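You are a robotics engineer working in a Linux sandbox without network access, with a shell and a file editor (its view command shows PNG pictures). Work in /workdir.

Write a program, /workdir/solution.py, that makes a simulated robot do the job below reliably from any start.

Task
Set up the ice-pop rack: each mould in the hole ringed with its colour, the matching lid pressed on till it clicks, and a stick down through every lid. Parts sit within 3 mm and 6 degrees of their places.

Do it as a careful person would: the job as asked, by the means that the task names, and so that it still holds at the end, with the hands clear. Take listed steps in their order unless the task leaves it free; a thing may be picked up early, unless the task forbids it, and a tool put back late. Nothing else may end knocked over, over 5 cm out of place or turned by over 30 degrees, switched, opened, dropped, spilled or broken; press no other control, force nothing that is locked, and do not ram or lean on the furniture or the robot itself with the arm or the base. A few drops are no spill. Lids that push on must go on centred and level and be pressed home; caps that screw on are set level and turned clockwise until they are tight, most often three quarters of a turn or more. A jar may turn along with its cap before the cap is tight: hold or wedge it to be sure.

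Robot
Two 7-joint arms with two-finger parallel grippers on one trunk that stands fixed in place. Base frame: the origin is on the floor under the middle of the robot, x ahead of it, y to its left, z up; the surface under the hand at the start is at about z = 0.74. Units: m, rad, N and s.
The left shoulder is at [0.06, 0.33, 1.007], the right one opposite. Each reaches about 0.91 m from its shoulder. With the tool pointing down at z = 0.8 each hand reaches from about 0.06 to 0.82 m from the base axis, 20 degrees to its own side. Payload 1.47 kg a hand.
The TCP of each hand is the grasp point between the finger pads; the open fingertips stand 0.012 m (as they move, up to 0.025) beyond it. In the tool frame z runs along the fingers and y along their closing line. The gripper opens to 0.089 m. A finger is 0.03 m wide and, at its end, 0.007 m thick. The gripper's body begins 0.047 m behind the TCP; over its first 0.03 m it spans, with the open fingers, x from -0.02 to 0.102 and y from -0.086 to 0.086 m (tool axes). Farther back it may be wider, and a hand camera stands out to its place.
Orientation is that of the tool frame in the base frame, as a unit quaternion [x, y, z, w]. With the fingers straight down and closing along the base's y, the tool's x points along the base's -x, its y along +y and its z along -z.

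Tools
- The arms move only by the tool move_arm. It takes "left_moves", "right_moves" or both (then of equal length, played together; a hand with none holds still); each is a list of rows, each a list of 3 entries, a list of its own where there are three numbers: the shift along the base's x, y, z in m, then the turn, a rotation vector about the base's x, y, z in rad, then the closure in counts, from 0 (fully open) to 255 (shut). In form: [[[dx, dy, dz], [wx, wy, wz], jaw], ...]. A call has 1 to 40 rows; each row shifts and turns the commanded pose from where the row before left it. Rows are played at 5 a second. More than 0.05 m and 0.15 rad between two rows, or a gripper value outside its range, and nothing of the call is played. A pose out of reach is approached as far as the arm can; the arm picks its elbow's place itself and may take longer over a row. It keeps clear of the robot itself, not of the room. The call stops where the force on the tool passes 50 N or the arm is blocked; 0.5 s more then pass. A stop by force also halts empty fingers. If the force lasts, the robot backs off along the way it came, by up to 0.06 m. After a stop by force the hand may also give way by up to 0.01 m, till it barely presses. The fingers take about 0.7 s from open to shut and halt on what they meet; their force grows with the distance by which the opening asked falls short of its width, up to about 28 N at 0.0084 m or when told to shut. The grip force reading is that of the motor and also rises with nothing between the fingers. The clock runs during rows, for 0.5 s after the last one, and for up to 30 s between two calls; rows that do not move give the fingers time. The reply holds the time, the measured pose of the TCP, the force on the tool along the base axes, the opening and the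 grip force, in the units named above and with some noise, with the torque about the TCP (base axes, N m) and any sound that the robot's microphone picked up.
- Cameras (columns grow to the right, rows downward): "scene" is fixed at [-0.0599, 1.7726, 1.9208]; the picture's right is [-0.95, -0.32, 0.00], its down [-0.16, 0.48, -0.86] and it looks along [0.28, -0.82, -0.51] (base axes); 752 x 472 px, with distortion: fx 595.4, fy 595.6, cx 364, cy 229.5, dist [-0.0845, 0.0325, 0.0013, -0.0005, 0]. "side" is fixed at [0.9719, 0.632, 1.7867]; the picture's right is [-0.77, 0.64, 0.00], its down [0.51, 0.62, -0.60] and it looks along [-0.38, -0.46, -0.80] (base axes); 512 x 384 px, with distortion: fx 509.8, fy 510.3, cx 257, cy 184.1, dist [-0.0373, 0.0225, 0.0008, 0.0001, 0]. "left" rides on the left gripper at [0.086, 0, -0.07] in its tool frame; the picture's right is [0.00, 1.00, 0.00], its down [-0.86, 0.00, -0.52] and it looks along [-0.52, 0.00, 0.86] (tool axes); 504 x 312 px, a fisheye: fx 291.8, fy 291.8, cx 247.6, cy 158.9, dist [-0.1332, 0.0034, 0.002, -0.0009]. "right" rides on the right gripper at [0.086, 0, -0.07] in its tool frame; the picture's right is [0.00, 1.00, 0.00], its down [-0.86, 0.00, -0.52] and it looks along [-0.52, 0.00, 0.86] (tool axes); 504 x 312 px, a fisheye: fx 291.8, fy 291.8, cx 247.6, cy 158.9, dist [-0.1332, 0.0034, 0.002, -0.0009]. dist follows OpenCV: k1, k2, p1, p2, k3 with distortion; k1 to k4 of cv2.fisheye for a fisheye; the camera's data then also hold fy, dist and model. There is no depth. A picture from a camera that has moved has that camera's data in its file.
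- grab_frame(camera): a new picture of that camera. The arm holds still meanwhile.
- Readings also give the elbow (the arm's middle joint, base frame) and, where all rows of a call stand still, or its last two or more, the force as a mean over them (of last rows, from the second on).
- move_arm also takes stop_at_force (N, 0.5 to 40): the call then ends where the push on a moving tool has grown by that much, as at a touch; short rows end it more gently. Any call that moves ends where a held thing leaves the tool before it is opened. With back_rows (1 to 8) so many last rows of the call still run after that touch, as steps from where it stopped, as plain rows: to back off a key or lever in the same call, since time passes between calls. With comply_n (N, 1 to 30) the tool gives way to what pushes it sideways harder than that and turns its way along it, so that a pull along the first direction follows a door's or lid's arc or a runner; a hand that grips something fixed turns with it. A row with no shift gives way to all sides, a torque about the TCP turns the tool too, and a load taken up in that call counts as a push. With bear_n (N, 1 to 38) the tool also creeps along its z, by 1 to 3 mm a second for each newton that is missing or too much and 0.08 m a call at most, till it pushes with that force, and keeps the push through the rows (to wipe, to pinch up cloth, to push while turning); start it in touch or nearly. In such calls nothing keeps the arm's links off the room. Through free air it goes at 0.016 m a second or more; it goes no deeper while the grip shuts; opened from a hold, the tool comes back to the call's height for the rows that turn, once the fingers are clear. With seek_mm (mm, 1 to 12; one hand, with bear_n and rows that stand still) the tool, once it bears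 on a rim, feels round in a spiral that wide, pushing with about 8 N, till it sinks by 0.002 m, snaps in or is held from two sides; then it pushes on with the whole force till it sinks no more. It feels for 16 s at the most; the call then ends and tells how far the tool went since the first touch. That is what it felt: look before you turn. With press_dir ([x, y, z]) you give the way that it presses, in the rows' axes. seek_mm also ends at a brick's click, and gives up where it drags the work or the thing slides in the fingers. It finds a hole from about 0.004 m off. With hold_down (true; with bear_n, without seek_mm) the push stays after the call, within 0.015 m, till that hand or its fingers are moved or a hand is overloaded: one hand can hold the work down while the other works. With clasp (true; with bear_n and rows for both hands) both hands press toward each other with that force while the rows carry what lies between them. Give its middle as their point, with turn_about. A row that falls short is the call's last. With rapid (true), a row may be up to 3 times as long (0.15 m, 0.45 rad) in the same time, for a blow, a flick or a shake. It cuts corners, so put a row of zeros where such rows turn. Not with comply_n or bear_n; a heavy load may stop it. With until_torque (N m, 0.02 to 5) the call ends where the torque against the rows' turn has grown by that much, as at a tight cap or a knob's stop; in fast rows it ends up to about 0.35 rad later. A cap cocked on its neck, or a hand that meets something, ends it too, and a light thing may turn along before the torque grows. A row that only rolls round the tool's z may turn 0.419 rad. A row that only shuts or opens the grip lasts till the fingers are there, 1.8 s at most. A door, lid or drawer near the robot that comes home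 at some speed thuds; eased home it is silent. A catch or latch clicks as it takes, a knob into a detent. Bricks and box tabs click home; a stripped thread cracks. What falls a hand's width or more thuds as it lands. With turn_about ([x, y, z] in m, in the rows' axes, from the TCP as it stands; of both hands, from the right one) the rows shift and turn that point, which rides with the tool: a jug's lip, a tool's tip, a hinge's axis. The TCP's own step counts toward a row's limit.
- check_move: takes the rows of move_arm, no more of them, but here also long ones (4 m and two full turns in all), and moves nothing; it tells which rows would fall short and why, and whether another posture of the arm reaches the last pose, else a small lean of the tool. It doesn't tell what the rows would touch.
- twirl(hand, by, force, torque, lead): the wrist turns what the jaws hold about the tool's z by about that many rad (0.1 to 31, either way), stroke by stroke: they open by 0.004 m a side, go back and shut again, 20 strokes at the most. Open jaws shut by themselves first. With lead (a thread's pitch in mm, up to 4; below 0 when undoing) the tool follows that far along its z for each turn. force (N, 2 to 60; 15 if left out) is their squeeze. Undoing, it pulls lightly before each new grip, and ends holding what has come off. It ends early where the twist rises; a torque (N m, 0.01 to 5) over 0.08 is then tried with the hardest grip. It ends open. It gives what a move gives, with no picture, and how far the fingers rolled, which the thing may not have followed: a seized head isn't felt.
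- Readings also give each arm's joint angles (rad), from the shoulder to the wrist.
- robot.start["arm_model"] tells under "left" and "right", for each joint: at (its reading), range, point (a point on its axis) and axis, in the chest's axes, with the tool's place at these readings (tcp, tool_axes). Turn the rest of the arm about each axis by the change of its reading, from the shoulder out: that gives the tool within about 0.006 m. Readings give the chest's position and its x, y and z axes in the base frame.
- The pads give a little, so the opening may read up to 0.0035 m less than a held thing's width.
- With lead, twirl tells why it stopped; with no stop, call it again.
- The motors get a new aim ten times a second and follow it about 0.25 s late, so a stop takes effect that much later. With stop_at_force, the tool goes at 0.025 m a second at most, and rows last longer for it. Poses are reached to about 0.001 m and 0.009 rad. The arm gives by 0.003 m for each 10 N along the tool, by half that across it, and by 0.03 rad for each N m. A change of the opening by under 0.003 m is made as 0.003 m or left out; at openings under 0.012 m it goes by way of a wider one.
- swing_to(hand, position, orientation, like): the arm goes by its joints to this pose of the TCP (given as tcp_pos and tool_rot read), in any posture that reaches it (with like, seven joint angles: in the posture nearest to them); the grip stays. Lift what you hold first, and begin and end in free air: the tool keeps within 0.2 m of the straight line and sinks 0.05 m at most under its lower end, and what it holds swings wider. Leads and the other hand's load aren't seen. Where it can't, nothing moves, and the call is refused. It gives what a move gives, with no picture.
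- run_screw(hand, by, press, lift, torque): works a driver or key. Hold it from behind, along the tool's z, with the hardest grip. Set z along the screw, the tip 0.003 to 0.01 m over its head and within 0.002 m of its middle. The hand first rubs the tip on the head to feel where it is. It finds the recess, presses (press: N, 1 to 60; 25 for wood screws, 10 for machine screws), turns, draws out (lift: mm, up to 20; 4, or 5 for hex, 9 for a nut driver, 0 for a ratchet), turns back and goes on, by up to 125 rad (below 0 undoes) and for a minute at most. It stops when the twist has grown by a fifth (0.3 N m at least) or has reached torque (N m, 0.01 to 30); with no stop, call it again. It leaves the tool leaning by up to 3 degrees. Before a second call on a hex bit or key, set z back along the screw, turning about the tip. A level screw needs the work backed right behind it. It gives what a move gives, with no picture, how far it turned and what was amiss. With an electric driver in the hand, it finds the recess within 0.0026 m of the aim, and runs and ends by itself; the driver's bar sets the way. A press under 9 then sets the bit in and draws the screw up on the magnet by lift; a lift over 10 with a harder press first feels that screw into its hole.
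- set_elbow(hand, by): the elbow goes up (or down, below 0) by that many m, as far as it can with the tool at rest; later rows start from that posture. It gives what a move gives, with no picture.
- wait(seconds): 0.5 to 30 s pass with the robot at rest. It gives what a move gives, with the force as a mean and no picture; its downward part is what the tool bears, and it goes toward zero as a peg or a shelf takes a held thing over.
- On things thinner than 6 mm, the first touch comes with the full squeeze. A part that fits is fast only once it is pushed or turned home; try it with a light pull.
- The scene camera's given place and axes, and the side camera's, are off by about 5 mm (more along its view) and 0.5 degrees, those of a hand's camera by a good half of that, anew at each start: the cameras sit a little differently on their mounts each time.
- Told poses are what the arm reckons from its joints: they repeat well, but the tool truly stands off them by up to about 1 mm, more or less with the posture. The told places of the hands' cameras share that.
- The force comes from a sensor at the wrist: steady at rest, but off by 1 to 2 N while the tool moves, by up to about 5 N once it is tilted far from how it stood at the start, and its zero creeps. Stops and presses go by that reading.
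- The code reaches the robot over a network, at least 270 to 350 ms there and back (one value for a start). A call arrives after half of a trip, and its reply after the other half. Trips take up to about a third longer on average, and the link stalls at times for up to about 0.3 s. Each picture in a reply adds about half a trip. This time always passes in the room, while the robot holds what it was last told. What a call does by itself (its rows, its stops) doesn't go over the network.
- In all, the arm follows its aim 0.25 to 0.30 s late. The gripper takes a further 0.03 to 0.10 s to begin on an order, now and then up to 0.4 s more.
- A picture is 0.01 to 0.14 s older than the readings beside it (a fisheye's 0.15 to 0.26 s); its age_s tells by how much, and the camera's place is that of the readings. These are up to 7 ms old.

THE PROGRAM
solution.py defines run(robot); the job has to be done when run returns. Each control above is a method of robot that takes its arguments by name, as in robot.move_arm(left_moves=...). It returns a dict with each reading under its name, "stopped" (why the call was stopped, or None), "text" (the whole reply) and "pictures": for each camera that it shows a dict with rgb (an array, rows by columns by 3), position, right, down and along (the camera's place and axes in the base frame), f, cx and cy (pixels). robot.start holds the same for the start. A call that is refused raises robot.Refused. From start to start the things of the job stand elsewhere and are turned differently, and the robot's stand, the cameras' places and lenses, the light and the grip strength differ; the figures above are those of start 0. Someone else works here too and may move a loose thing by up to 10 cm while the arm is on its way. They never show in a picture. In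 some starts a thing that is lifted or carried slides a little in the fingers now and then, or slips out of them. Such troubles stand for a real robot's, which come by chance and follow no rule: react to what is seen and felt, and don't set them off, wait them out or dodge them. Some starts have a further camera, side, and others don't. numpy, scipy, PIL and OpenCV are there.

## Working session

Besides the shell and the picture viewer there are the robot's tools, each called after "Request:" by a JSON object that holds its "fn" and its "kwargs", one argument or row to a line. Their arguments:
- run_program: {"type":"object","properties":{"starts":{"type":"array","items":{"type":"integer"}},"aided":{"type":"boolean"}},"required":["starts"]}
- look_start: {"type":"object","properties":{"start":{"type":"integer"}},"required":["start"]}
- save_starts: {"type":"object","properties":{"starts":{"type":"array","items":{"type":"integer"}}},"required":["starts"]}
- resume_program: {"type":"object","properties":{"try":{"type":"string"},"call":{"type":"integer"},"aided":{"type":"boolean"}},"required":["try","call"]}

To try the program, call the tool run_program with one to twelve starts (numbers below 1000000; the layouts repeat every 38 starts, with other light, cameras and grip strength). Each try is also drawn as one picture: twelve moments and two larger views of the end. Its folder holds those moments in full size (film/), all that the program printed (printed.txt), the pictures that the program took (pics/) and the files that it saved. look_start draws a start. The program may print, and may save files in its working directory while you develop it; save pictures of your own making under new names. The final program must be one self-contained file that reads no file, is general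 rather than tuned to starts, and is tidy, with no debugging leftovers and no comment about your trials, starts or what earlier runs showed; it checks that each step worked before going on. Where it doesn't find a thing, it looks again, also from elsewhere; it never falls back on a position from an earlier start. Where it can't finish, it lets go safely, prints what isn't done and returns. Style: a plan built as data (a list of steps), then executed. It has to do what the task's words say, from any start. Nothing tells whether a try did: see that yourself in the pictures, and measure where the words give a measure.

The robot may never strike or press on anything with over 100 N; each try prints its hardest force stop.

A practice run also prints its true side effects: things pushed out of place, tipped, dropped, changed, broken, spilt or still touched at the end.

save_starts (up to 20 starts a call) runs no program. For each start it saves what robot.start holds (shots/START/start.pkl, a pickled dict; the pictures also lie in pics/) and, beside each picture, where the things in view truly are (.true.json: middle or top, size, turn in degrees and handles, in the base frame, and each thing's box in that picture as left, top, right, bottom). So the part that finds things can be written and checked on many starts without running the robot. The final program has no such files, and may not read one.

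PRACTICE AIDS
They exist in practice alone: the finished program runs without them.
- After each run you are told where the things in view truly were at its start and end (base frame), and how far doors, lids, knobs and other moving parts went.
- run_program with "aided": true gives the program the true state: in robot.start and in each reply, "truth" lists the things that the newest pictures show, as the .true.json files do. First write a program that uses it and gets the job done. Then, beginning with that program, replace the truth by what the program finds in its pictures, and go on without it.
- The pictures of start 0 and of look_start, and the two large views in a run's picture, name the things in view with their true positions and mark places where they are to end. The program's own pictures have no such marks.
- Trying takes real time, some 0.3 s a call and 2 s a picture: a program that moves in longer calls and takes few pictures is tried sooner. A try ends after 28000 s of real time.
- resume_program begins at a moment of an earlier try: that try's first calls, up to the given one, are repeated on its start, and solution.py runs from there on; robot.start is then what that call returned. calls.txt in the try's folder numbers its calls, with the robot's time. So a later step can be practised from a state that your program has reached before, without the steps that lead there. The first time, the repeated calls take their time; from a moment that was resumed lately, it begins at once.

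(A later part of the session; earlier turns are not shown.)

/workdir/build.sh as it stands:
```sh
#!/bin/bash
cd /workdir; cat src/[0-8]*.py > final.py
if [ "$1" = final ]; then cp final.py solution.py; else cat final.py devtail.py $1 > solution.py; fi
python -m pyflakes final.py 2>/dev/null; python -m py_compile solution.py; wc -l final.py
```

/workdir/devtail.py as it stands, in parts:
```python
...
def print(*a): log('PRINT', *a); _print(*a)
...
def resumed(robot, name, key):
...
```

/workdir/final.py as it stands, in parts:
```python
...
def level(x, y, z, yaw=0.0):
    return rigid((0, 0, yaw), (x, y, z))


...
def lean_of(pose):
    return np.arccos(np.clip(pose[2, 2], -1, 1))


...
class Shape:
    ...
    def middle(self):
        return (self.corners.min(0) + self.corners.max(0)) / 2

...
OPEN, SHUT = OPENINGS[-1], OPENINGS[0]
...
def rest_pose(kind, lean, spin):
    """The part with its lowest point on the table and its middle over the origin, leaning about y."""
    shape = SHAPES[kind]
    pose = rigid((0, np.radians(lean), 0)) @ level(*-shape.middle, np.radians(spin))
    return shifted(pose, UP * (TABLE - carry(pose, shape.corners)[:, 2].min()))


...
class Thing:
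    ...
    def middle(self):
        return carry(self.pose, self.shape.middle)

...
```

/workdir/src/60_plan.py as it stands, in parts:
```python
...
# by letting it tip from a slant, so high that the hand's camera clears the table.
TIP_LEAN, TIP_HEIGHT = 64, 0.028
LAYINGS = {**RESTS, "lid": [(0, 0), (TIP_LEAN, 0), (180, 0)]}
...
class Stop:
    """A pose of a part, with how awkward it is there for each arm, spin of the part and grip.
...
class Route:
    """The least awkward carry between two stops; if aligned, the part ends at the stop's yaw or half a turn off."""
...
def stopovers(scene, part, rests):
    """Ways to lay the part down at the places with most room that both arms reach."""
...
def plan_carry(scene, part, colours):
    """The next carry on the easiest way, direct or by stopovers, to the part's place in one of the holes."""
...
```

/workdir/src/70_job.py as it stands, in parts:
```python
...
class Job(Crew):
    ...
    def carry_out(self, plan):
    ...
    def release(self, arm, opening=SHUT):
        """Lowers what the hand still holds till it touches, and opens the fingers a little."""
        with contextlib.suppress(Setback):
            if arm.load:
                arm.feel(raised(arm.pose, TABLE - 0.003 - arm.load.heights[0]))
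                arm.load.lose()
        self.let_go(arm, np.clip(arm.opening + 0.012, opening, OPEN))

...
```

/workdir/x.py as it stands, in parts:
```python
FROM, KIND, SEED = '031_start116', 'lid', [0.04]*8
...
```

```bash
cd /workdir && cat src/15_arm.py src/50_scene.py; cat t35.py t36.py; cat x_edge.py mk.sh
```

```text
# ----------------------------------------------------------------- arms

UPPER_ARM, FOREARM, FOREARM_BEND = 0.2977, 0.3512, np.radians(12.75)
WRIST_OFFSET, WRIST_RADIUS, TOOL_LENGTH = 0.076, 0.07, 0.2465
MAX_STRETCH = 0.640
MAX_ROLL, MAX_SHOULDER_TURN = np.radians(145), np.radians(100)
HIGH = 1.05
OPENINGS = [0.0, 0.004, 0.026, 0.051, 0.061, 0.068, 0.0888]
JAW_COUNTS = [255, 245, 180, 110, 80, 60, 0]
TIP_LENGTHS = [0.025, 0.025, 0.025, 0.0227, 0.0211, 0.0196, 0.0125]
OPEN, SHUT = OPENINGS[-1], OPENINGS[0]


def tip_length(opening):
    """How far the fingertips stand beyond the TCP."""
    return np.interp(opening, OPENINGS, TIP_LENGTHS)


def tool_pose(point, yaw, tilt=0.0):
    """The tool pointing down; a positive tilt swings the fingers away from the camera's side."""
    return level(*point, yaw) @ rigid((0, np.pi - tilt, 0))


def lean_and_yaw(pose):
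    """Splits a tool's orientation into a yaw about the vertical and the lean that follows it."""
    axis = np.cross(-UP, pose[:3, 2])
    lean = unit(axis) * np.arctan2(norm(axis), -pose[2, 2])
    return lean, yaw_of(rigid(-lean) @ pose) + np.pi


Posture = collections.namedtuple("Posture", "stretch roll elbow wrist usual")


class Arm:
    def __init__(self, robot, side):
        start = robot.start
        self.robot, self.side, self.other = robot, side, None
        self.sign = 1 if side == "left" else -1
        self.shoulder = np.add(start["chest position"], start["arm_model"][side]["point"][0])
        self.jaw, self.parked, self.heard, self.misses = OPEN, False, "", []
        self.load, self.hold, self.grasp = None, None, 0.0
        self.read(start)
        self.mount = inverse(self.pose) @ camera_pose(start["pictures"][side])
        self.gains = colour_gains(start["pictures"][side])

    def read(self, reply):
        side = self.side
        self.pose = rigid(Rotation.from_quat(reply[side + "_tool_rot"]).as_rotvec(), reply[side + "_tcp_pos"])
        self.opening = reply[side + "_gripper_width"]
        self.fingers = finger_shape(round(self.opening * 1000))
        self.joints = list(reply[side + "_joint angles"])
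        self.roll = np.pi + self.sign * self.joints[6]
        self.elbow, self.force = np.array(reply[side + "_elbow"]), norm(reply[side + "_force"])
        self.heard += str(reply.get("heard", ""))
        if self.load:
            self.load.pose = self.pose @ self.hold

    def posture(self, poses):
        """With the elbow up: the stretch from shoulder to wrist, the last joint's roll, the places of elbow and wrist,
        and whether the wrist bends the usual way."""
        along = poses[..., :3, 2]
        flange = forearm = poses[..., :3, 3] - TOOL_LENGTH * along - self.shoulder
        for _ in range(3):
            out = unit(forearm - dot(forearm, along)[..., None] * along)
            wrist = flange - WRIST_OFFSET * out
            stretch, way = norm(wrist), unit(wrist)
            up = unit(UP - way[..., 2:] * way)
            cos = (FOREARM ** 2 + stretch ** 2 - UPPER_ARM ** 2) / (2 * FOREARM * stretch)
            drop = np.arccos(np.clip(cos, -1, 1))[..., None]
            forearm = way * np.cos(drop + FOREARM_BEND) - up * np.sin(drop + FOREARM_BEND)
        roll = np.arctan2(dot(out, -poses[..., :3, 1]), dot(out, -poses[..., :3, 0])) % (2 * np.pi)
        elbow = self.shoulder + wrist - FOREARM * (way * np.cos(drop) - up * np.sin(drop))
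        bend = along - dot(along, forearm)[..., None] * forearm
        usual = (norm(bend) > 0.25) & (bend[..., 2] < 0.1 * norm(bend))
        return Posture(stretch, roll, elbow, self.shoulder + wrist, usual)

    def reaches(self, poses):
        stretch, roll, _, _, usual = self.posture(poses)
        flange = poses[..., :3, 3] - TOOL_LENGTH * poses[..., :3, 2]
        off_trunk = (flange[..., 0] > 0.16) | (flange[..., 1] * self.sign > 0.1)
        return usual & off_trunk & (stretch > 0.27) & (stretch < MAX_STRETCH) & (abs(roll - np.pi) < MAX_ROLL)

    def bearing(self, point):
        return np.arctan2(point[1] - self.shoulder[1], point[0] - self.shoulder[0])

    def drawn_in(self, pose):
        """The pose, moved level toward the shoulder as far as it takes to be within reach."""
        for _ in range(4):
            excess = self.posture(pose).stretch - MAX_STRETCH
            if excess > 0:
                pose = shifted(pose, excess * unit((self.shoulder - pose[:3, 3]) * (1, 1, 0)))
        return pose

    def path(self, waypoints, stride=0.04):
        """Poses a row apart through the waypoints, turning the way that the last joint allows."""
        def coordinates(pose, roll):
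            lean, yaw = lean_and_yaw(pose)
            return np.r_[pose[:3, 3], lean, roll + wrap(yaw - self.bearing(pose[:3, 3]) - roll)]

        poses, here = [], coordinates(self.pose, self.roll)
        for waypoint in waypoints:
            there = coordinates(waypoint, self.posture(waypoint).roll)
            swing = self.bearing(there) - self.bearing(here) + there[6] - here[6]
            turn = np.hypot(swing, norm(there[3:6] - here[3:6]))
            count = int(max(norm(there[:3] - here[:3]) / stride, turn / 0.12)) + 1
            for part in np.arange(1, count + 1) / count:
                c = here + part * (there - here)
                pose = tool_pose(c[:3], c[6] + self.bearing(c))
                pose[:3, :3] = rigid(c[3:6])[:3, :3] @ pose[:3, :3]
                poses.append(self.drawn_in(pose))
            here = there
        return poses

    def call(self, tool, **arguments):
        """Uses one of the robot's tools and reads the reply; tells why the call was stopped, if it was."""
        try:
            reply = getattr(self.robot, tool)(**arguments)
        except self.robot.Refused as refusal:
            raise Setback(f"{tool} was refused: {refusal}") from refusal
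        self.read(reply)
        if self.load and self.opening < self.grasp / 2:
            lost, self.load = self.load, None
            lost.lose()
            raise Setback(f"the {lost} slipped out of the fingers")
        return reply["stopped"] or ""

    def steps(self, poses):
        """The shift and the turn that lead to each of the poses from the one before."""
        return [(b[:3, 3] - a[:3, 3], turn_of(b @ inverse(a))) for a, b in zip([self.pose] + poses, poses)]

    def can_go(self, pose):
        """Whether the arm gets to the pose without meeting its limits or the other arm."""
        rows = [[shift.tolist(), turn.tolist(), 0] for shift, turn in self.steps(self.path([pose])[::-3][::-1])]
        with contextlib.suppress(self.robot.Refused):
            return "fall short" not in self.robot.check_move(**{self.side + "_moves": rows})["text"]
        return False

    def play(self, poses, hold=1, **options):
        """Sends the poses as rows, and some rows that stand still."""
        counts = int(round(np.interp(self.jaw, OPENINGS, JAW_COUNTS)))
        rows = []
        for shift, turn in self.steps(poses):
            count = int(max(norm(shift) / 0.049, norm(turn) / 0.147)) + 1
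            rows += [[(shift / count).tolist(), (turn / count).tolist(), counts]] * count
        rows += [[[0, 0, 0], [0, 0, 0], counts]] * hold
        for first in range(0, len(rows), 40):
            stopped = self.call("move_arm", **{self.side + "_moves": rows[first:first + 40]}, **options)
            if stopped:
                return stopped
        return ""

    def is_at(self, pose, tolerance):
        return norm((pose - self.pose)[:3, 3]) < tolerance and norm(turn_of(pose @ inverse(self.pose))) < 15 * tolerance

    def go(self, *waypoints, stride=0.04):
        """Goes through the waypoints, and makes sure that it has come to the last."""
        end = self.drawn_in(waypoints[-1])
        for _ in range(3):
            if self.is_at(end, 0.002):
                return
            stopped = self.play(self.path(waypoints, stride), hold=2)
            if stopped and "left the tool" not in stopped:
                raise Setback(stopped)
            if self.force > 12:
                raise Setback(f"the {self.side} hand presses on something")
            if not stopped:
                waypoints = waypoints[-1:]
        if not self.is_at(end, 0.006):
            raise Stall(f"the {self.side} arm does not get there")

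    def unwind(self, point):
        """Swings a shoulder that has turned back to front into its usual posture, high up on the way to the point."""
        bearing = self.bearing(point)
        spot = carry(level(*self.shoulder[:2], HIGH, bearing), (0.5, 0, 0))
        with contextlib.suppress(Stall):
            self.go(raised(self.pose, 0.05), tool_pose(spot, bearing + np.clip(self.roll, 1.0, 5.3)))
        like = [float(-self.sign * bearing), 0.3, 0.0, self.joints[3], 0.0, *self.joints[5:]]
        with contextlib.suppress(self.robot.Refused):
            self.read(self.robot.swing_to(hand=self.side, position=self.pose[:3, 3].tolist(), like=like,
                                          orientation=Rotation.from_matrix(self.pose[:3, :3]).as_quat().tolist()))

    def raise_elbow(self):
        sag = self.posture(self.pose).elbow[2] - self.elbow[2]
        if sag > 0.02:
            with contextlib.suppress(self.robot.Refused):
                self.read(self.robot.set_elbow(hand=self.side, by=float(sag + 0.01)))

    def settle(self, target):
        """Goes to a pose nearby and takes out what error is left, in damped steps since the joints overshoot."""
        self.go(target, stride=0.015)
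        for _ in range(2):
            if not self.is_at(target, 0.0006):
                self.play([shifted(target, 0.35 * (self.pose - target)[:3, 3])], hold=2)

    def feel(self, target, force=4.0, stride=0.005):
        """Moves slowly toward the target and stops at a touch; gives the distance that is left."""
        stopped = self.play(self.path([target], stride), stop_at_force=force)
        if stopped and "force" not in stopped:
            raise Setback(stopped)
        return norm((target - self.pose)[:3, 3])

    def descend(self, target, by_touch):
        if by_touch and self.feel(target, 6.0) > 0.01:
            raise Setback(f"the {self.side} hand met something on its way down")
        self.go(target, stride=0.03)

    def set_jaw(self, opening):
        self.jaw = opening
        self.play([], hold=3)

    def seek(self):
        """Bears down lightly and feels round in a spiral till the held part sinks."""
        self.play([], hold=8, bear_n=10, press_dir=[0, 0, -1], seek_mm=4)

    @property
    def clicked(self):
        return "snap" in self.heard or "click" in self.heard


# ----------------------------------------------------------------- the scene

CELL = 0.01
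FAINT, PLAUSIBLE, FOUND, SURE, BEYOND_DOUBT = 0.23, 0.27, 0.33, 0.5, 0.6
SEATS = {"mould": 0.01, "lid": 0.075, "stick": 0.013}
SEATED = np.diag([0.02, 0.02, 0.04, 0.001, 0.001, 0.001])


class Scene:
    """What is known of the things on the table, and the two arms that look at them."""

    def __init__(self, robot):
        self.robot = robot
        self.arms = left, right = Arm(robot, "left"), Arm(robot, "right")
        left.other, right.other = right, left
        self.rack = Thing("rack", "grey")
        self.stands = [Thing("stand", "wood") for _ in range(2)]
        self.moulds = {colour: Thing("mould", colour) for colour in HOLES}
        self.lids = {colour: Thing("lid", colour) for colour in HOLES}
        self.sticks = [Thing("stick", "wood") for _ in HOLES]
        self.parts = [*self.lids.values(), *self.moulds.values(), *self.sticks]
        self.seated = {}
        self.room = np.ones(table_grid(CELL).shape[:2])

    def things(self, but=None):
        return [t for t in (self.rack, *self.stands, *self.parts) if t.pose is not None and t is not but]

    def look(self, arm):
        return View(self.robot.grab_frame(camera=arm.side)["pictures"][arm.side], arm)

    def has(self, kind, colour):
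        return any(part.kind == kind and hole == colour for part, hole in self.seated.items())

    def topmost(self):
        """For each hole that holds anything, the part that went in last."""
        return {colour: part for part, colour in self.seated.items()}

    def open_lids(self):
        return [colour for colour, part in self.topmost().items() if part.kind == "lid"]

    def covered(self, part):
        """Whether a loose part lies on or against the seated one."""
        loose = [other for other in self.things() if other in self.parts and other not in self.seated]
        return any(part.distance(carry(other.pose, other.shape.points)).min() < 0.005 for other in loose)

    def place_of(self, kind, colour):
        """Where a part belongs: a stick in line with its lid's slot, the others in line with the rack."""
        yaw = yaw_of(self.lids[colour].pose) - yaw_of(self.rack.pose) if kind == "stick" else 0.0
        return self.rack.pose @ level(*HOLES[colour], SEATS[kind], yaw)

    def stand_of(self, stick):
        """The stand that the stick is upright in, if any."""
        for stand in self.stands:
            if stand.pose is not None and abs(stick.pose[2, 2]) > 0.98 and stand.distance(stick.middle - 0.04 * UP) < 0:
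                return stand
        return None

    def move(self, holder, pose):
        """Gives the rack or a stand a new pose, and moves along what sits in it."""
        inside = self.seated if holder is self.rack else [
            stick for stick in self.things() if stick.kind == "stick" and self.stand_of(stick) is holder]
        for part in inside:
            part.pose = pose @ inverse(holder.pose) @ part.pose
        holder.pose = pose

    def refitted(self, holder, views):
        """A copy of the rack or a stand, where the views show it."""
        ghost = Thing(holder.kind, holder.colour, level(*holder.pose[:2, 3], TABLE, yaw_of(holder.pose)))
        snap(views, ghost, self.things(holder), SLIGHT)
        adjust(views, {ghost: SLIGHT}, self.things(holder))
        return ghost

    def track(self, holder, views):
        """Fits the rack or a stand anew; tells whether it is still about where it was."""
        ghost, others = self.refitted(holder, views), self.things(holder)
        if edge_support(views, ghost, others) > 0.65:
            self.move(holder, ghost.pose)
        return edge_support(views, ghost, others, unseen=1.0) > 0.72

    def rack_views(self, arm):
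        """The hand's view of the rack, and that of the other hand if it watches, brought in line by the rack."""
        views = [self.look(arm)]
        if not self.track(self.rack, views):
            raise Setback("the rack is not where it was")
        if not arm.other.parked:
            view = self.look(arm.other)
            view.tool = self.rack.pose @ inverse(self.refitted(self.rack, [view]).pose) @ view.tool
            views.append(view)
        return views

    def sits(self, part, colour, views):
        """Whether the views show the part at its place in that hole; if so, it takes that pose."""
        place = self.place_of(part.kind, colour)
        if part.kind == "stick":
            if not shows_stick(views[0], place):
                return False
            part.pose = place
            return True
        seat, top = level(*place[:3, 3], yaw_of(part.pose)), 2 * part.shape.middle * UP
        ghost = Thing(part.kind, part.colour, seat)
        close = norm(views[0].eye - ghost.middle) < 0.28
        score = refine(views, ghost, self.things(part), SEATED, any_spin=close)
        if score < FAINT or norm(carry(ghost.pose, top) - carry(seat, top)) > 0.006 or lean_of(ghost.pose) > 0.1:
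            return False
        part.pose = level(*place[:3, 3], yaw_of(ghost.pose))
        return True

    def moved_part(self, view):
        """A loose part that the view should show plainly and does not, if there is one."""
        others = self.things()
        for part in others:
            if part.kind in ("mould", "lid") and part not in self.seated and norm(part.middle - view.eye) < 0.35:
                if Edges(view, part, others, 1).count > 50 and colour_support([view], part, others) < 0.1:
                    return part
        return None

    def map_room(self, views):
        """Notes how far each cell of the table is from anything that is neither table nor a thing of the job."""
        points = table_grid(CELL).reshape(-1, 3)
        table, visible = np.zeros((2, len(points)), bool)
        for view in views:
            table |= view.lookup(ndimage.binary_erosion(view.mask("table")), view.project(points))
            visible |= view.sees(points, self.things())
        near_things = np.min([thing.distance(points) for thing in self.things()], axis=0) < 0.012
        foreign = (visible & ~table & ~near_things & (points[:, 0] > 0.28)).reshape(self.room.shape)
        foreign = ndimage.binary_opening(foreign, np.ones((5, 5)))
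        self.room = CELL * (ndimage.distance_transform_edt(~foreign) - ndimage.distance_transform_edt(foreign) - 0.5)

    def room_at(self, points):
        """The distance to foreign things, which lean away from the robot as the instruction card does."""
        feet = points[..., :2] - (points[..., 2:] - TABLE) * (0.3, 0)
        index = ((feet - WORK_AREA[0]) / CELL).reshape(-1, 2).T
        return ndimage.map_coordinates(self.room, index, order=1, mode="nearest").reshape(feet.shape[:-1])

    def find_rack(self, views, arms=()):
        """Looks for the rack all over the table; with arms, also sets right how their cameras sit."""
        ghost, mounts = Thing("rack", "grey", rack_guess(views)), [arm.mount for arm in self.arms]
        inside = [Thing(part.kind, part.colour, ghost.pose @ inverse(self.rack.pose) @ part.pose) for part in self.seated]
        adjust(views, {ghost: RESTING}, inside, (7, 5, 4, 3, 2, 1.5), arms)
        if edge_support(views, ghost, inside) < 0.45:
            for arm, mount in zip(self.arms, mounts):
                arm.mount = mount
            return False
        self.move(self.rack, ghost.pose)
        return True

    def clues(self, views, thing, decoys=()):
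        return Clues(views, thing.colour, [*self.things(thing), *decoys], self.room_at)

    def find_upright(self, things, views):
        for thing in things:
            score, pose = search(self.clues(views, thing), thing)
            thing.pose = pose if score > FOUND else None

    def fill_slots(self, views):
        """Takes the sticks that are seen in the stands for those that are missing."""
        slots = [stand.pose @ level(x, 0, 0.01) for stand in self.stands if stand.pose is not None for x in SLOTS]
        missing = [stick for stick in self.sticks if stick.pose is None]
        for pose in slots:
            if missing and support(views, Thing("stick", "wood", pose), self.things()) > FAINT:
                missing.pop(0).pose = pose

    def first_sight(self, views):
        """Finds the things that stand on the table, and with them how the cameras sit on the hands."""
        if self.find_rack(views, self.arms):
            self.find_upright(self.stands, views)
            self.fill_slots(views)
            self.find_upright([*self.lids.values(), *self.moulds.values()], views)
            for stick in self.sticks:
                stick.pose = None
            adjust(views, dict.fromkeys(self.things(), RESTING), self.things(), (6, 5, 4, 3, 2, 2, 1.5, 1.5), self.arms)
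            self.map_room(views)
            self.take_stock(views)

    def take_stock(self, views):
        """Checks all that was known against new views, and forgets what is not there any more."""
        if not self.track(self.rack, views) and not self.find_rack(views):
            raise Setback("the rack is nowhere to be seen")
        for stick in self.sticks:
            if stick.pose is not None and self.stand_of(stick):
                stick.pose = None
        self.find_upright([stand for stand in self.stands if stand.pose is None or not self.track(stand, views)], views)
        for part in self.parts:
            if part.pose is not None and part not in self.seated and refine(views, part, self.things()) < SURE:
                part.lose()
        self.fill_slots(views)


from lib import *
run='031_start116'
sc,first,views=run_views(run); state(run,('lid','white'),sc)
m=sc.lids['white']
for xy in (0.564,0.186),(0.35,-0.4),(0.75,0.1),(0.3,0.2),(0.8,-0.45),(0.55,-0.1),(0.6,0.5):
    m.pose=level(*xy,0,0.3)@rest_pose('lid',180,0)
    t=time.time(); r=plan_carry(sc,m,['white']); g=r.goal@inverse(r.hold)
    print(xy,tell(r),'%.1f'%(time.time()-t),r.goal[:3,3]*1000,'body low %.1f'%(1000*(carry(g,body_points(0.068))[:,2].min()-TABLE)))
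m.pose=level(0.564,0.186,0,0.3)@rest_pose('lid',90,0); print(tell(plan_carry(sc,m,['white'])))
from lib import *
run='031_start116'
sc,first,views=run_views(run); state(run,('mould','red'),sc)
st,rec=pickle.load(open(f'runs/{run}/rec.pkl','rb'))
M=st['arm_model']['right']; chest=np.array(st['chest position'])
def fk(q):
    T=np.eye(4); pts=[];axs=[]
    for a,p,ax,qq in zip(M['at'],M['point'],M['axis'],q):
        pts.append(carry(T,p)+chest); axs.append(T[:3,:3]@ax)
        T=T@twisted(np.eye(4),np.r_[np.array(ax)*(qq-a),0,0,0],np.array(p))
    return np.array(pts),np.array(axs)
tops=np.array([max((carry(s.pose,(0,0,0.114)),s.pose[:3,3]),key=lambda p:p[2]) for s in sc.sticks[3:]])
for n in 99,101,109+0:
  r=rec[n-1][2]
  if 'right_joint angles' not in r: continue
  P,A=fk(r['right_joint angles']); a=sc.arms[1]; a.read(r)
  print(n,'wrist',P[5]*1000,'flange',P[6]*1000,'axis6',A[5],'axis5',A[4],'elbow',a.elbow*1000,'model elbow',a.posture(a.pose)[2]*1000)
  print(' tops-wrist',(tops-P[5])*1000,norm(tops-P[5])*1000,'along6',(tops-P[5])@A[5]*1000,'along5',(tops-P[5])@A[4]*1000)
MAX_SETBACKS = 99
def _run(robot):
    global ON_EDGE_TILT
    job = resumed(robot, FROM, ('lid', 'white')); sc = job.scene
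    for arm in sc.arms: arm.parked = False; arm.jaw = OPEN
    lid = sc.lids['white']; lid.pose = level(0.564, 0.1863, 0) @ rest_pose('lid', 180, 0)
    out = []
    for tilt in SEED:
        ON_EDGE_TILT = tilt
        try:
            lid.lose(); job.hunt(lid, [])
            spin = lambda: np.arctan2(lid.pose[2, 1], lid.pose[2, 0]) if abs(lid.pose[2, 2]) < 0.99 else 0.0
            lean = np.degrees(lean_of(lid.pose)); out.append(round(lean)); job.fresh = True
            if lean < 150:
                r = min((Route(Stop(sc, lid, lid.pose, spin()), s) for s in stopovers(sc, lid, [(180, 0)])), key=lambda r: r.cost)
                job.carry_out(r); lid.pose = r.goal
            r = min((Route(Stop(sc, lid, lid.pose, spin()), s) for s in stopovers(sc, lid, [(90, 0)])), key=lambda r: r.cost)
            job.carry_out(r); out.append(f'set{tilt}')
        except Setback as e:
            out.append(str(e))
            for arm in sc.arms: job.release(arm)
    lid.lose(); job.hunt(lid, []); out.append(round(np.degrees(lean_of(lid.pose))))
    print(out)
#!/bin/bash
# mk.sh tailfile FROM KIND SEED
cd /workdir; printf "FROM, KIND, SEED = '$2', '$3', $4\n" > x.py; cat $1 >> x.py; ./build.sh x.py
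```

```bash
cd /workdir && sed -i 's/TIP_LEAN, TIP_HEIGHT = 64, 0.028/TIP_LEAN, TIP_HEIGHT = 64, 0.035/' src/60_plan.py && ./build.sh && python t35.py; cat xlib.py; cat devtail.py; grep -n "def rest_pose" -A12 src/*.py; grep -n "^RESTS" -B3 -A4 src/*.py
```

```text
2005 final.py
(0.564, 0.186) r-63>+53@64:10 2.9 [ 358.02 -282.92  798.82] body low 7.4
(0.35, -0.4) r+18>+18@180:4 2.9 [500. 240. 759.] body low 45.0
(0.75, 0.1) l-63>+53@64:10 2.9 [418.02 207.08 798.82] body low 7.4
(0.3, 0.2) r-63>+53@64:10 2.9 [ 358.02 -282.92  798.82] body low 7.4
(0.8, -0.45) r-63>+53@64:10 2.9 [ 358.02 -282.92  798.82] body low 7.4
(0.55, -0.1) l+9>+9@180:3 3.0 [500. 240. 759.] body low 55.3
(0.6, 0.5) l-63>+53@64:13 2.9 [418.02 207.08 798.82] body low 7.4
l+0>-26@64:2
import numpy as np, pickle, cv2
from scipy.spatial.transform import Rotation as Rot
DOWN=Rot.from_quat([0,1,0,0])
def yaw(a,pitch=0): return Rot.from_euler('z',a,degrees=True)*Rot.from_euler('y',-pitch,degrees=True)*DOWN
class X:
    def __init__(s,robot):
        s.r=robot; s.st=robot.start; s.n=0
        s.jaw={h:0 if s.st[h+'_gripper_width']>0.087 else 255 for h in('left','right')}; s.yaw={'left':0,'right':0}
    def pose(s,h): return np.array(s.st[h+'_tcp_pos']),Rot.from_quat(s.st[h+'_tool_rot'])
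    def say(s,h,tag):
        st=s.st
        extra=[l for l in st['text'].split('\n') if not l.startswith(('left_','right_','chest','t:','left j','right j','truth'))]
        print(tag,'t',st['t'],st[h+'_tcp_pos'],'F',st[h+'_force'],'w',st[h+'_gripper_width'],st[h+'_grip_force'],'el',st[h+'_elbow'][2],'q7',st[h+'_joint angles'][6],str(st['stopped'])[:60],[e[:100] for e in extra if not e.startswith('stopped')],[k for k in st if k not in s.r.start and 'allow' not in k])
    def go(s,h,p=None,a=None,pitch=0,jaw=None,step=0.04,hold=1,**kw):
        p0,R0=s.pose(h); p=p0 if p is None else np.array(p)
        if a is None: a=s.yaw[h]
        if jaw is not None: s.jaw[h]=jaw
        Rt=yaw(a,pitch); da=np.radians(a-s.yaw[h]); s.yaw[h]=a
        res=(R0.inv()*Rot.from_rotvec([0,0,-da])*Rt).as_rotvec(); d=p-p0
        n=max(1,int(np.ceil(max(np.linalg.norm(d)/step,(abs(da)+np.linalg.norm(res))/0.14))))
        Rs=[Rot.from_rotvec([0,0,da*i/n])*R0*Rot.from_rotvec(res*i/n) for i in range(n+1)]
        rows=[[list(d/n),list((Rs[i+1]*Rs[i].inv()).as_rotvec()),s.jaw[h]] for i in range(n)]+[[[0,0,0],[0,0,0],s.jaw[h]]]*hold
        for i in range(0,len(rows),40): s.st=s.r.move_arm(**{h+'_moves':rows[i:i+40]},**kw)
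        s.say(h,'go '+str(np.round(p,4)))
        return s.st
    def rel(s,h,d,n=1,jaw=None,hold=0,**kw):
        if jaw is not None: s.jaw[h]=jaw
        rows=[[list(np.array(d)/n),[0,0,0],s.jaw[h]]]*n+[[[0,0,0],[0,0,0],s.jaw[h]]]*hold
        s.st=s.r.move_arm(**{h+'_moves':rows},**kw); s.say(h,'rel '+str(d)+str(kw))
    def grip(s,h,jaw): s.rel(h,[0,0,0],jaw=jaw,hold=2)
    def snap(s,c,name):
        g=s.r.grab_frame(camera=c); p=g['pictures'][c]
        pickle.dump((p,{k:v for k,v in s.st.items() if k not in('pictures',)},g.get('truth')),open(name+'.pkl','wb'))
        cv2.imwrite(name+'.png',p['rgb'][:,:,::-1])
        s.truth=g.get('truth'); s.keys=list(g)
        return p
    def tr(s,*names):
        for i,t in enumerate(s.truth or []):
            if any(n in t['name'] for n in names): print('   T',i,t['name'],t['centre'],t['yaw'],t['tilt'],t['foot_top_z'])


# ================================================================= development only
import pickle, time, traceback, sys
np.set_printoptions(suppress=True, linewidth=200, precision=1)
LOG = []
def log(*a): LOG.append(' '.join(str(x) for x in a))
class Proxy:
    def __init__(s, robot):
        s.r, s.start, s.Refused, s.rec, s.n, s.truth, s.t = robot, robot.start, robot.Refused, [], 0, robot.start.get('truth'), 0
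    def __getattr__(s, name):
        def call(**kw):
            s.n += 1
            try: r = getattr(s.r, name)(**kw)
            except s.Refused as e:
                log(f'  #{s.n} {name} REFUSED {e}'); s.rec.append((name, kw, str(e))); raise
            c = dict(r)
            if c.get('pictures'): c['pictures'] = {k: {a: b for a, b in v.items() if a != 'rgb'} for k, v in c['pictures'].items()}
            s.rec.append((name, kw, c))
            if name == 'grab_frame': s.truth = r.get('truth') or s.truth; log(f'  #{s.n} look {kw["camera"]} pic{sum(x[0]=="grab_frame" for x in s.rec)}')
            elif name == 'check_move': log(f'  #{s.n} check', r['text'][:200])
            else:
                h = kw.get('hand') or ('left' if 'left_moves' in kw else 'right'); s.t = r['t']
                o = {k: v for k, v in kw.items() if not k.endswith('moves') and k not in ('hand', 'press_dir')}
                log(f"  #{s.n} t{r['t']} {name[:4]} {h[0]} n{len(kw.get(h+'_moves', []))} {o or ''} p{np.array(r[h+'_tcp_pos'])*1000} F{r[h+'_force']} w{r[h+'_gripper_width']*1000:.1f} q7 {np.degrees(r[h+'_joint angles'][6]):.0f} el{r[h+'_elbow'][2]:.2f}",
                    'STOP ' + r['stopped'] if r['stopped'] else '', 'HEARD ' + str(r['heard']) if 'heard' in r else '',
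                    [l[:160] for l in r['text'].split('\n') if not l.startswith(('left', 'right', 'chest', 't:', 'truth', 'stopped', 'heard'))] or '')
            return r
        return call
def versus(thing):
    T = [t for t in (PROXY.truth or []) if t['name'].endswith(thing.kind) and (thing.kind in ('stick', 'rack') or t['name'].startswith(thing.colour))]
    if not T or thing.pose is None: return ''
    t = min(T, key=lambda t: norm(thing.middle - t['centre']))
    return f"| err {(thing.middle - t['centre'])*1000} yaw {np.degrees(wrap(yaw_of(thing.pose) - np.radians(t['yaw']), np.pi)):.1f} truetilt {t['tilt']}"
def where(thing):
    return 'nowhere' if thing.pose is None else f"{thing.middle*1000} yaw {np.degrees(yaw_of(thing.pose)):.1f} lean {np.degrees(lean_of(thing.pose)):.1f}"
DEPTH = [0]
def hook(owner, name, before=None, after=None, quiet=False):
    inner = owner[name] if isinstance(owner, dict) else getattr(owner, name, None)
    if inner is None: return
    def outer(*a, **k):
        memo = before(*a, **k) if before and not DEPTH[0] else None
        DEPTH[0] += quiet
        try: r = inner(*a, **k)
        finally: DEPTH[0] -= quiet
        if after and not DEPTH[0]: after(r, memo, *a, **k)
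        return r
    owner.__setitem__(name, outer) if isinstance(owner, dict) else setattr(owner, name, outer)
def _refined(r, memo, views, thing, others, *a, **k):
    log(f'    refine {thing} {r:.2f} (e {edge_support(views, thing, others):.2f}) {where(thing)} moved {(thing.middle-memo)*1000}', versus(thing))
    if 'SHOW' in globals(): SHOW(views, thing, others)
hook(globals(), 'refine', lambda views, thing, *a, **k: thing.middle, _refined)
def _searched(r, memo, views, thing, *a, **k):
    keep, thing.pose = thing.pose, r[1]; log(f'    search {thing} {r[0]:.2f} {where(thing)}', versus(thing)); thing.pose = keep
hook(globals(), 'search', None, _searched, True)
def _polished(r, memo, views, thing, *a, **k):
    keep, thing.pose = thing.pose, r[1]; log(f'    polish {thing} {r[0]:.2f} {where(thing)}', versus(thing)); thing.pose = keep
hook(globals(), 'polish', None, _polished, True)
hook(Scene, 'track', lambda s, holder, views: holder.middle, lambda r, m, s, holder, views: log(f'    track {holder} {r} e {edge_support(views, holder, s.things()):.2f} moved {(holder.middle-m)*1000}', versus(holder)))
def _route(route):
    a, b = route.start @ inverse(route.hold), route.goal @ inverse(route.hold)
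    L = lambda t: '%+.0f' % (np.degrees(np.arccos(-t[2, 2].clip(-1, 1))) * (1 if t[2, 0] < 0 else -1))
    return f"by {route.arm.side} lean {L(a)}>{L(b)} w {route.grip.width}{' skim' if route.grip.skims else ''} cost {route.cost:.1f} to {route.colour or 'table @%.0f' % np.degrees(lean_of(route.goal))}"
hook(Job, 'pick', lambda s, route: log(f'PICK {route.part} {where(route.part)} {_route(route)}'))
hook(Job, 'drag', lambda s, d: log(f'DRAG {d.part} {where(d.part)} by {d.arm.side} shift {d.shift*1000} cost {d.cost:.1f} lean {np.degrees(np.arccos(-d.tool[2,2].clip(-1,1))):.0f}'))
hook(Job, 'put', lambda s, route: log(f'PUT {route.part}'))
hook(Job, 'set_down', lambda s, route, pose: log(f'SETDOWN {route.part}'))
hook(Job, 'check_load', lambda s, arm, views: arm.load.pose, lambda r, m, s, arm, views: log(f'    load {arm.load} slid {norm(carry(arm.load.pose, arm.load.shape.corners) - carry(m, arm.load.shape.corners)).max()*1000:.1f} {where(arm.load)}', versus(arm.load)))
hook(Crew, 'survey', lambda s: log('SURVEY'), lambda r, m, s: log('SURVEYED missing', [str(p) for p in s.scene.parts if p.pose is None], 'seated', len(s.scene.seated), 'cpu %.0f' % time.process_time()))
hook(Crew, 'post_watch', lambda s, arm: log('WATCH'))
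hook(Crew, 'hunt', lambda s, part, views: log(f'HUNT {part}'))
SETBACKS, MAX_SETBACKS = [0], 9
def _setback(s, *a):
    log('!! SETBACK', *a); SETBACKS[0] += 1
    if SETBACKS[0] > MAX_SETBACKS: raise RuntimeError('dev: too many setbacks')
Setback.__init__ = _setback
_run, _print = run, print
def print(*a): log('PRINT', *a); _print(*a)
def run(robot):
    global PROXY
    PROXY = Proxy(robot); t0 = time.process_time()
    try: _run(PROXY)
    except Exception: log(traceback.format_exc()); _print(traceback.format_exc()[-400:])
    finally:
        log('cpu', time.process_time() - t0)
        if 'REPLAY' not in globals():
            open('log.txt', 'w').write('\n'.join(LOG) + '\n')
            pickle.dump((robot.start, PROXY.rec), open('rec.pkl', 'wb'))
STATES = {}
def _state(s, kind, colour):
    sc = s.scene; things = [sc.rack, *sc.stands, *sc.parts]
    STATES[(kind, colour) if (kind, colour) not in STATES else (kind, colour, PROXY.n)] = dict(n=PROXY.n, poses=[None if t.pose is None else t.pose.copy() for t in things], room=sc.room.astype(np.float32),
        seated=[(things.index(p), c) for p, c in sc.seated.items()], arms=[(a.mount, a.gains, a.parked, a.jaw) for a in sc.arms], model=PROXY.start['arm_model'])
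    if 'REPLAY' not in globals(): pickle.dump(STATES, open('states.pkl', 'wb'))
hook(Job, 'fit', _state)
hook(globals(), 'shows_stick', None, lambda r, m, view, place: log('    shows_stick', r))
hook(Crew, 'look_into', lambda s, place: log('LOOKINTO'))
# ---- forced drops and resuming
DROP = [None]
_getattr = Proxy.__getattr__
def _dropping(s, name):
    call = _getattr(s, name)
    if name != 'move_arm': return call
    def move(**kw):
        key = 'left_moves' if 'left_moves' in kw else 'right_moves'
        rows = kw[key]
        if DROP[0] is None or len(rows) < 8 or rows[0][2] < 250: return call(**kw)
        k, DROP[0] = max(2, int(DROP[0] * (len(rows) - 2))), None
        counts = int(np.interp(s.rec[-1][2].get(key[:-5] + 'gripper_width', 0.05) + 0.02, OPENINGS, JAW_COUNTS))
        log('FORCED DROP at row', k, 'of', len(rows))
        call(**{key: rows[:k - 1] + [[a, b, counts] for a, b, _ in rows[k - 1:k + 2]]})
        r = dict(call(**{key: [[[0, 0, 0], [0, 0, 0], 255]] * 5})); r['stopped'] = 'the held thing left the tool'
        return r
    return move
Proxy.__getattr__ = _dropping
def resumed(robot, name, key):
    import glob
    for f in sorted(glob.glob(f"/workdir/runs/*_{name.split('_')[1]}/rec.pkl")):
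        st = pickle.load(open(f, 'rb'))[0]
        if 'arm_model' in st and 'left' in st['pictures'] and 'right' in st['pictures']: break
    S = pickle.load(open(f'/workdir/runs/{name}/states.pkl', 'rb'))[key]
    robot.start = st; job = Job(robot); sc = job.scene; job.first_views = []
    things = [sc.rack, *sc.stands, *sc.parts]
    for t, p in zip(things, S['poses']): t.pose = p
    sc.seated = {things[i]: c for i, c in S['seated']}; sc.room = S['room']
    last = robot.wait(seconds=0.5)
    for a, (m, g, p, j) in zip(sc.arms, S['arms']): a.mount, a.gains, a.parked, a.jaw = m, g, p, j; a.read(last); a.heard = ''
    _state(job, 'start', 'start')
    return job
src/20_models.py:76:def rest_pose(kind, lean, spin):
src/20_models.py-77-    """The part with its lowest point on the table and its middle over the origin, leaning about y."""
src/20_models.py-78-    shape = SHAPES[kind]
src/20_models.py-79-    pose = rigid((0, np.radians(lean), 0)) @ level(*-shape.middle, np.radians(spin))
src/20_models.py-80-    return shifted(pose, UP * (TABLE - carry(pose, shape.corners)[:, 2].min()))
src/20_models.py-81-
src/20_models.py-82-
src/20_models.py-83-def upended(shape, pose):
src/20_models.py-84-    return pose @ rigid((0, np.pi, 0), 2 * shape.middle * UP)
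src/20_models.py-85-
src/20_models.py-86-
src/20_models.py-87-class Thing:
src/20_models.py-88-    def __init__(self, kind, colour, pose=None):
src/20_models.py-70-          "stand": stand_shape(), "crate": Shape().block(box((-125, 125), (-94, 82), (0, 60)))}
src/20_models.py-71-
src/20_models.py-72-# How a part can lie on the table: the lean of its axis and its spin about that axis, in degrees.
src/20_models.py:73:RESTS = {"mould": [(0, 0), (79.6, 0), (180, 0)], "lid": [(0, 0), (90, 0), (180, 0)], "stick": [(90, 90), (90, 0)]}
src/20_models.py-74-
src/20_models.py-75-
src/20_models.py-76-def rest_pose(kind, lean, spin):
src/20_models.py-77-    """The part with its lowest point on the table and its middle over the origin, leaning about y."""
```

```bash
cd /workdir && cat > x_tip.py <<'EOF'
MAX_SETBACKS = 6
def _run(robot):
    job = resumed(robot, FROM, ('lid', 'white')); sc = job.scene
    for arm in sc.arms: arm.parked = False; arm.jaw = OPEN
    lid = sc.lids['white']; lid.pose = level(0.564, 0.1863, 0) @ rest_pose('lid', 180, 0)
    out = []; job.fresh = True
    global TIP_LEAN
    for cycle in range(5):
        try:
            lean = np.degrees(lean_of(lid.pose)); out.append((round(lean), (lid.middle[:2] * 1000).round().tolist()))
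            if lean > 45:
                TIP_LEAN = 64
                r = plan_carry(sc, lid, ['white'])
            else:
                TIP_LEAN = 116
                spin = 0.0
                r = min((Route(Stop(sc, lid, lid.pose, spin), s) for s in stopovers(sc, lid, [(116, 0)])), key=lambda r: r.cost)
            out.append(('goal', round(np.degrees(lean_of(r.goal))), (r.goal[:2, 3] * 1000).round().tolist()))
            job.carry_out(r)
        except Setback as e:
            out.append(str(e))
            for arm in sc.arms: job.release(arm)
            break
    if lid.pose is not None: out.append((round(np.degrees(lean_of(lid.pose))), (lid.middle[:2] * 1000).round().tolist()))
    print(out)
EOF
./mk.sh x_tip.py 031_start116 lid 0; ls runs | tail -12
```

```text
2005 final.py
030_start109
030_start112
030_start114
031_start104
031_start112
031_start115
031_start116
031_start117
031_start118
031_start119
031_start120
032_start116
```

Request:
{"fn": "resume_program", "kwargs": {
  "try": "031_start116",
  "call": 375
}}

```text
start 116: the program ran to its end; ended at 972 s after 7 calls; force stops 0; side effects: none; picture: runs/033_start116/film.png
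truly, at the start (base frame, m): ice-pop rack middle [0.435, -0.07, 0.77], turned -106.0 degrees; red ice-pop mould middle [0.73, -0.314, 0.777], turned 34.0 degrees; lolly stick middle [0.672, 0.273, 0.807], turned -90.0 degrees; yellow ice-pop mould middle [0.647, 0.121, 0.777], turned 118.0 degrees; lolly stick middle [0.672, 0.239, 0.807], turned -90.0 degrees; green ice-pop mould middle [0.624, -0.29, 0.777], turned -113.0 degrees; lolly stick middle [0.672, 0.205, 0.807], turned -90.0 degrees; purple ice-pop mould middle [0.578, 0.243, 0.777], turned -38.0 degrees; lolly stick middle [0.672, -0.263, 0.807], turned -90.0 degrees; white ice-pop mould middle [0.403, -0.281, 0.777], turned 48.0 degrees; lolly stick middle [0.672, -0.297, 0.807], turned -90.0 degrees; orange ice-pop mould middle [0.584, 0.364, 0.777], turned 98.0 degrees; lolly stick middle [0.672, -0.331, 0.807], turned -90.0 degrees; red slotted lid middle [0.353, 0.181, 0.749], turned 30.0 degrees; yellow slotted lid middle [0.404, -0.483, 0.749], turned 72.0 degrees; green slotted lid middle [0.706, -0.163, 0.749], turned -98.0 degrees
truly, at the end (base frame, m): ice-pop rack middle [0.435, -0.07, 0.77], turned -106.0 degrees; red ice-pop mould middle [0.501, -0.006, 0.787], turned 88.0 degrees; lolly stick middle [0.672, 0.273, 0.807], turned -90.0 degrees; yellow ice-pop mould middle [0.48, -0.083, 0.787], turned 57.0 degrees; lolly stick middle [0.672, 0.239, 0.807], turned -90.0 degrees; green ice-pop mould middle [0.458, -0.158, 0.787], turned -72.0 degrees; lolly stick middle [0.672, 0.205, 0.807], turned -90.0 degrees; purple ice-pop mould middle [0.424, 0.016, 0.787], turned -149.0 degrees; lolly stick middle [0.672, -0.263, 0.807], turned -90.0 degrees; white ice-pop mould middle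 [0.402, -0.061, 0.787], turned 63.0 degrees; lolly stick middle [0.672, -0.297, 0.807], turned -90.0 degrees; orange ice-pop mould middle [0.381, -0.138, 0.787], turned 44.0 degrees; lolly stick middle [0.672, -0.331, 0.807], turned -90.0 degrees; red slotted lid middle [0.501, -0.006, 0.825], turned 74.0 degrees; yellow slotted lid middle [0.48, -0.083, 0.825], turned 76.0 degrees; green slotted lid middle [0.458, -0.158, 0.825], turned -105.0 degrees
[(180, [564.0, 186.0]), ('goal', 64, [358.0, -283.0]), 'the white lid lies otherwise than it seemed', (180, [564.0, 186.0])]
```

```bash
cd /workdir; cat runs/033_start116/log.txt | cut -c1-220; grep -n "def apart" -A8 src/*.py
```

```text
  #1 t955.7 wait r n0 {'seconds': 0.5} p[ 379.9 -520.6 1050.2] F[-0.1, -0.6, -0.4] w88.8 q7 -87 el1.30   
PICK white lid [564.  186.3 749.5] yaw 180.0 lean 180.0 by right lean -63>+53 w 0.0535 cost 9.6 to table @64
  #2 t964.5 move r n24  p[556.7 187.6 924.3] F[0.4, -0.3, -0.5] w68.0 q7 73 el1.06   
  #3 t966.8 set_ r n0 {'by': 0.13169662407449323} p[556.3 188.  925.5] F[0.0, 0.2, -0.4] w68.0 q7 110 el1.17   
  #4 t968.6 move r n5  p[557.4 187.3 843.3] F[-0.2, -0.1, 0.0] w68.0 q7 115 el1.13   
  #5 look right pic1
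    refine white lid 0.53 (e 0.70) [563.6 186.  749.8] yaw -80.1 lean 179.9 moved [-0.4 -0.3  0.3] 
!! SETBACK the white lid lies otherwise than it seemed
  #6 t970.6 move l n3  p[ 379.8  519.8 1049.7] F[0.2, 0.0, -0.3] w88.3 q7 101 el1.29   
  #7 t972.3 move r n3  p[557.4 187.3 843.4] F[0.0, -0.1, -0.4] w79.9 q7 115 el1.13   
PRINT [(180, [564.0, 186.0]), ('goal', 64, [358.0, -283.0]), 'the white lid lies otherwise than it seemed', (180, [564.0, 186.0])]
cpu 3.07262022
src/20_models.py:110:    def apart(self, pose):
src/20_models.py-111-        """How far its corners are at most from where they would be at the pose."""
src/20_models.py-112-        return norm(carry(self.pose, self.shape.corners) - carry(pose, self.shape.corners)).max()
src/20_models.py-113-
src/20_models.py-114-    def pierces(self, holder):
src/20_models.py-115-        """Whether the thing would lie partly inside the wood of a stand or the body of the rack."""
src/20_models.py-116-        points = carry(inverse(holder.pose) @ self.pose, self.shape.points)
src/20_models.py-117-        inside = np.any([(points @ planes[:, :3].T + planes[:, 3] < -0.002).all(1) for planes in holder.shape.blocks], 0)
src/20_models.py-118-        for hole in HOLES.values() if holder.kind == "rack" else ():
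```

```bash
cd /workdir && sed -i 's/    out = \[\]; job.fresh = True/    out = []; job.fresh = True; job.follow(lid)/' x_tip.py && ./mk.sh x_tip.py 031_start116 lid 0
```

```text
2005 final.py
```

Request:
{"fn": "resume_program", "kwargs": {
  "try": "031_start116",
  "call": 375
}}

```text
start 116: the program ran to its end; ended at 1107 s after 50 calls; force stops 0; side effects: none; picture: runs/034_start116/film.png
truly, at the start (base frame, m): ice-pop rack middle [0.435, -0.07, 0.77], turned -106.0 degrees; red ice-pop mould middle [0.73, -0.314, 0.777], turned 34.0 degrees; lolly stick middle [0.672, 0.273, 0.807], turned -90.0 degrees; yellow ice-pop mould middle [0.647, 0.121, 0.777], turned 118.0 degrees; lolly stick middle [0.672, 0.239, 0.807], turned -90.0 degrees; green ice-pop mould middle [0.624, -0.29, 0.777], turned -113.0 degrees; lolly stick middle [0.672, 0.205, 0.807], turned -90.0 degrees; purple ice-pop mould middle [0.578, 0.243, 0.777], turned -38.0 degrees; lolly stick middle [0.672, -0.263, 0.807], turned -90.0 degrees; white ice-pop mould middle [0.403, -0.281, 0.777], turned 48.0 degrees; lolly stick middle [0.672, -0.297, 0.807], turned -90.0 degrees; orange ice-pop mould middle [0.584, 0.364, 0.777], turned 98.0 degrees; lolly stick middle [0.672, -0.331, 0.807], turned -90.0 degrees; red slotted lid middle [0.353, 0.181, 0.749], turned 30.0 degrees; yellow slotted lid middle [0.404, -0.483, 0.749], turned 72.0 degrees; green slotted lid middle [0.706, -0.163, 0.749], turned -98.0 degrees
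truly, at the end (base frame, m): ice-pop rack middle [0.435, -0.07, 0.77], turned -106.0 degrees; red ice-pop mould middle [0.501, -0.006, 0.787], turned 88.0 degrees; lolly stick middle [0.672, 0.273, 0.807], turned -90.0 degrees; yellow ice-pop mould middle [0.48, -0.083, 0.787], turned 57.0 degrees; lolly stick middle [0.672, 0.239, 0.807], turned -90.0 degrees; green ice-pop mould middle [0.458, -0.158, 0.787], turned -72.0 degrees; lolly stick middle [0.672, 0.205, 0.807], turned -90.0 degrees; purple ice-pop mould middle [0.424, 0.016, 0.787], turned -149.0 degrees; lolly stick middle [0.672, -0.263, 0.807], turned -90.0 degrees; white ice-pop mould middle [0.402, -0.061, 0.787], turned 63.0 degrees; lolly stick middle [0.672, -0.297, 0.807], turned -90.0 degrees; orange ice-pop mould middle [0.381, -0.138, 0.787], turned 44.0 degrees; lolly stick middle [0.672, -0.331, 0.807], turned -90.0 degrees; red slotted lid middle [0.501, -0.006, 0.825], turned 74.0 degrees; yellow slotted lid middle [0.48, -0.083, 0.825], turned 76.0 degrees; green slotted lid middle [0.458, -0.158, 0.825], turned -105.0 degrees
[(180, [564.0, 187.0]), ('goal', 64, [358.0, -283.0]), (0, [391.0, -296.0]), ('goal', 116, [401.0, 210.0]), 'the left arm does not get there', (0, [391.0, -296.0])]
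```

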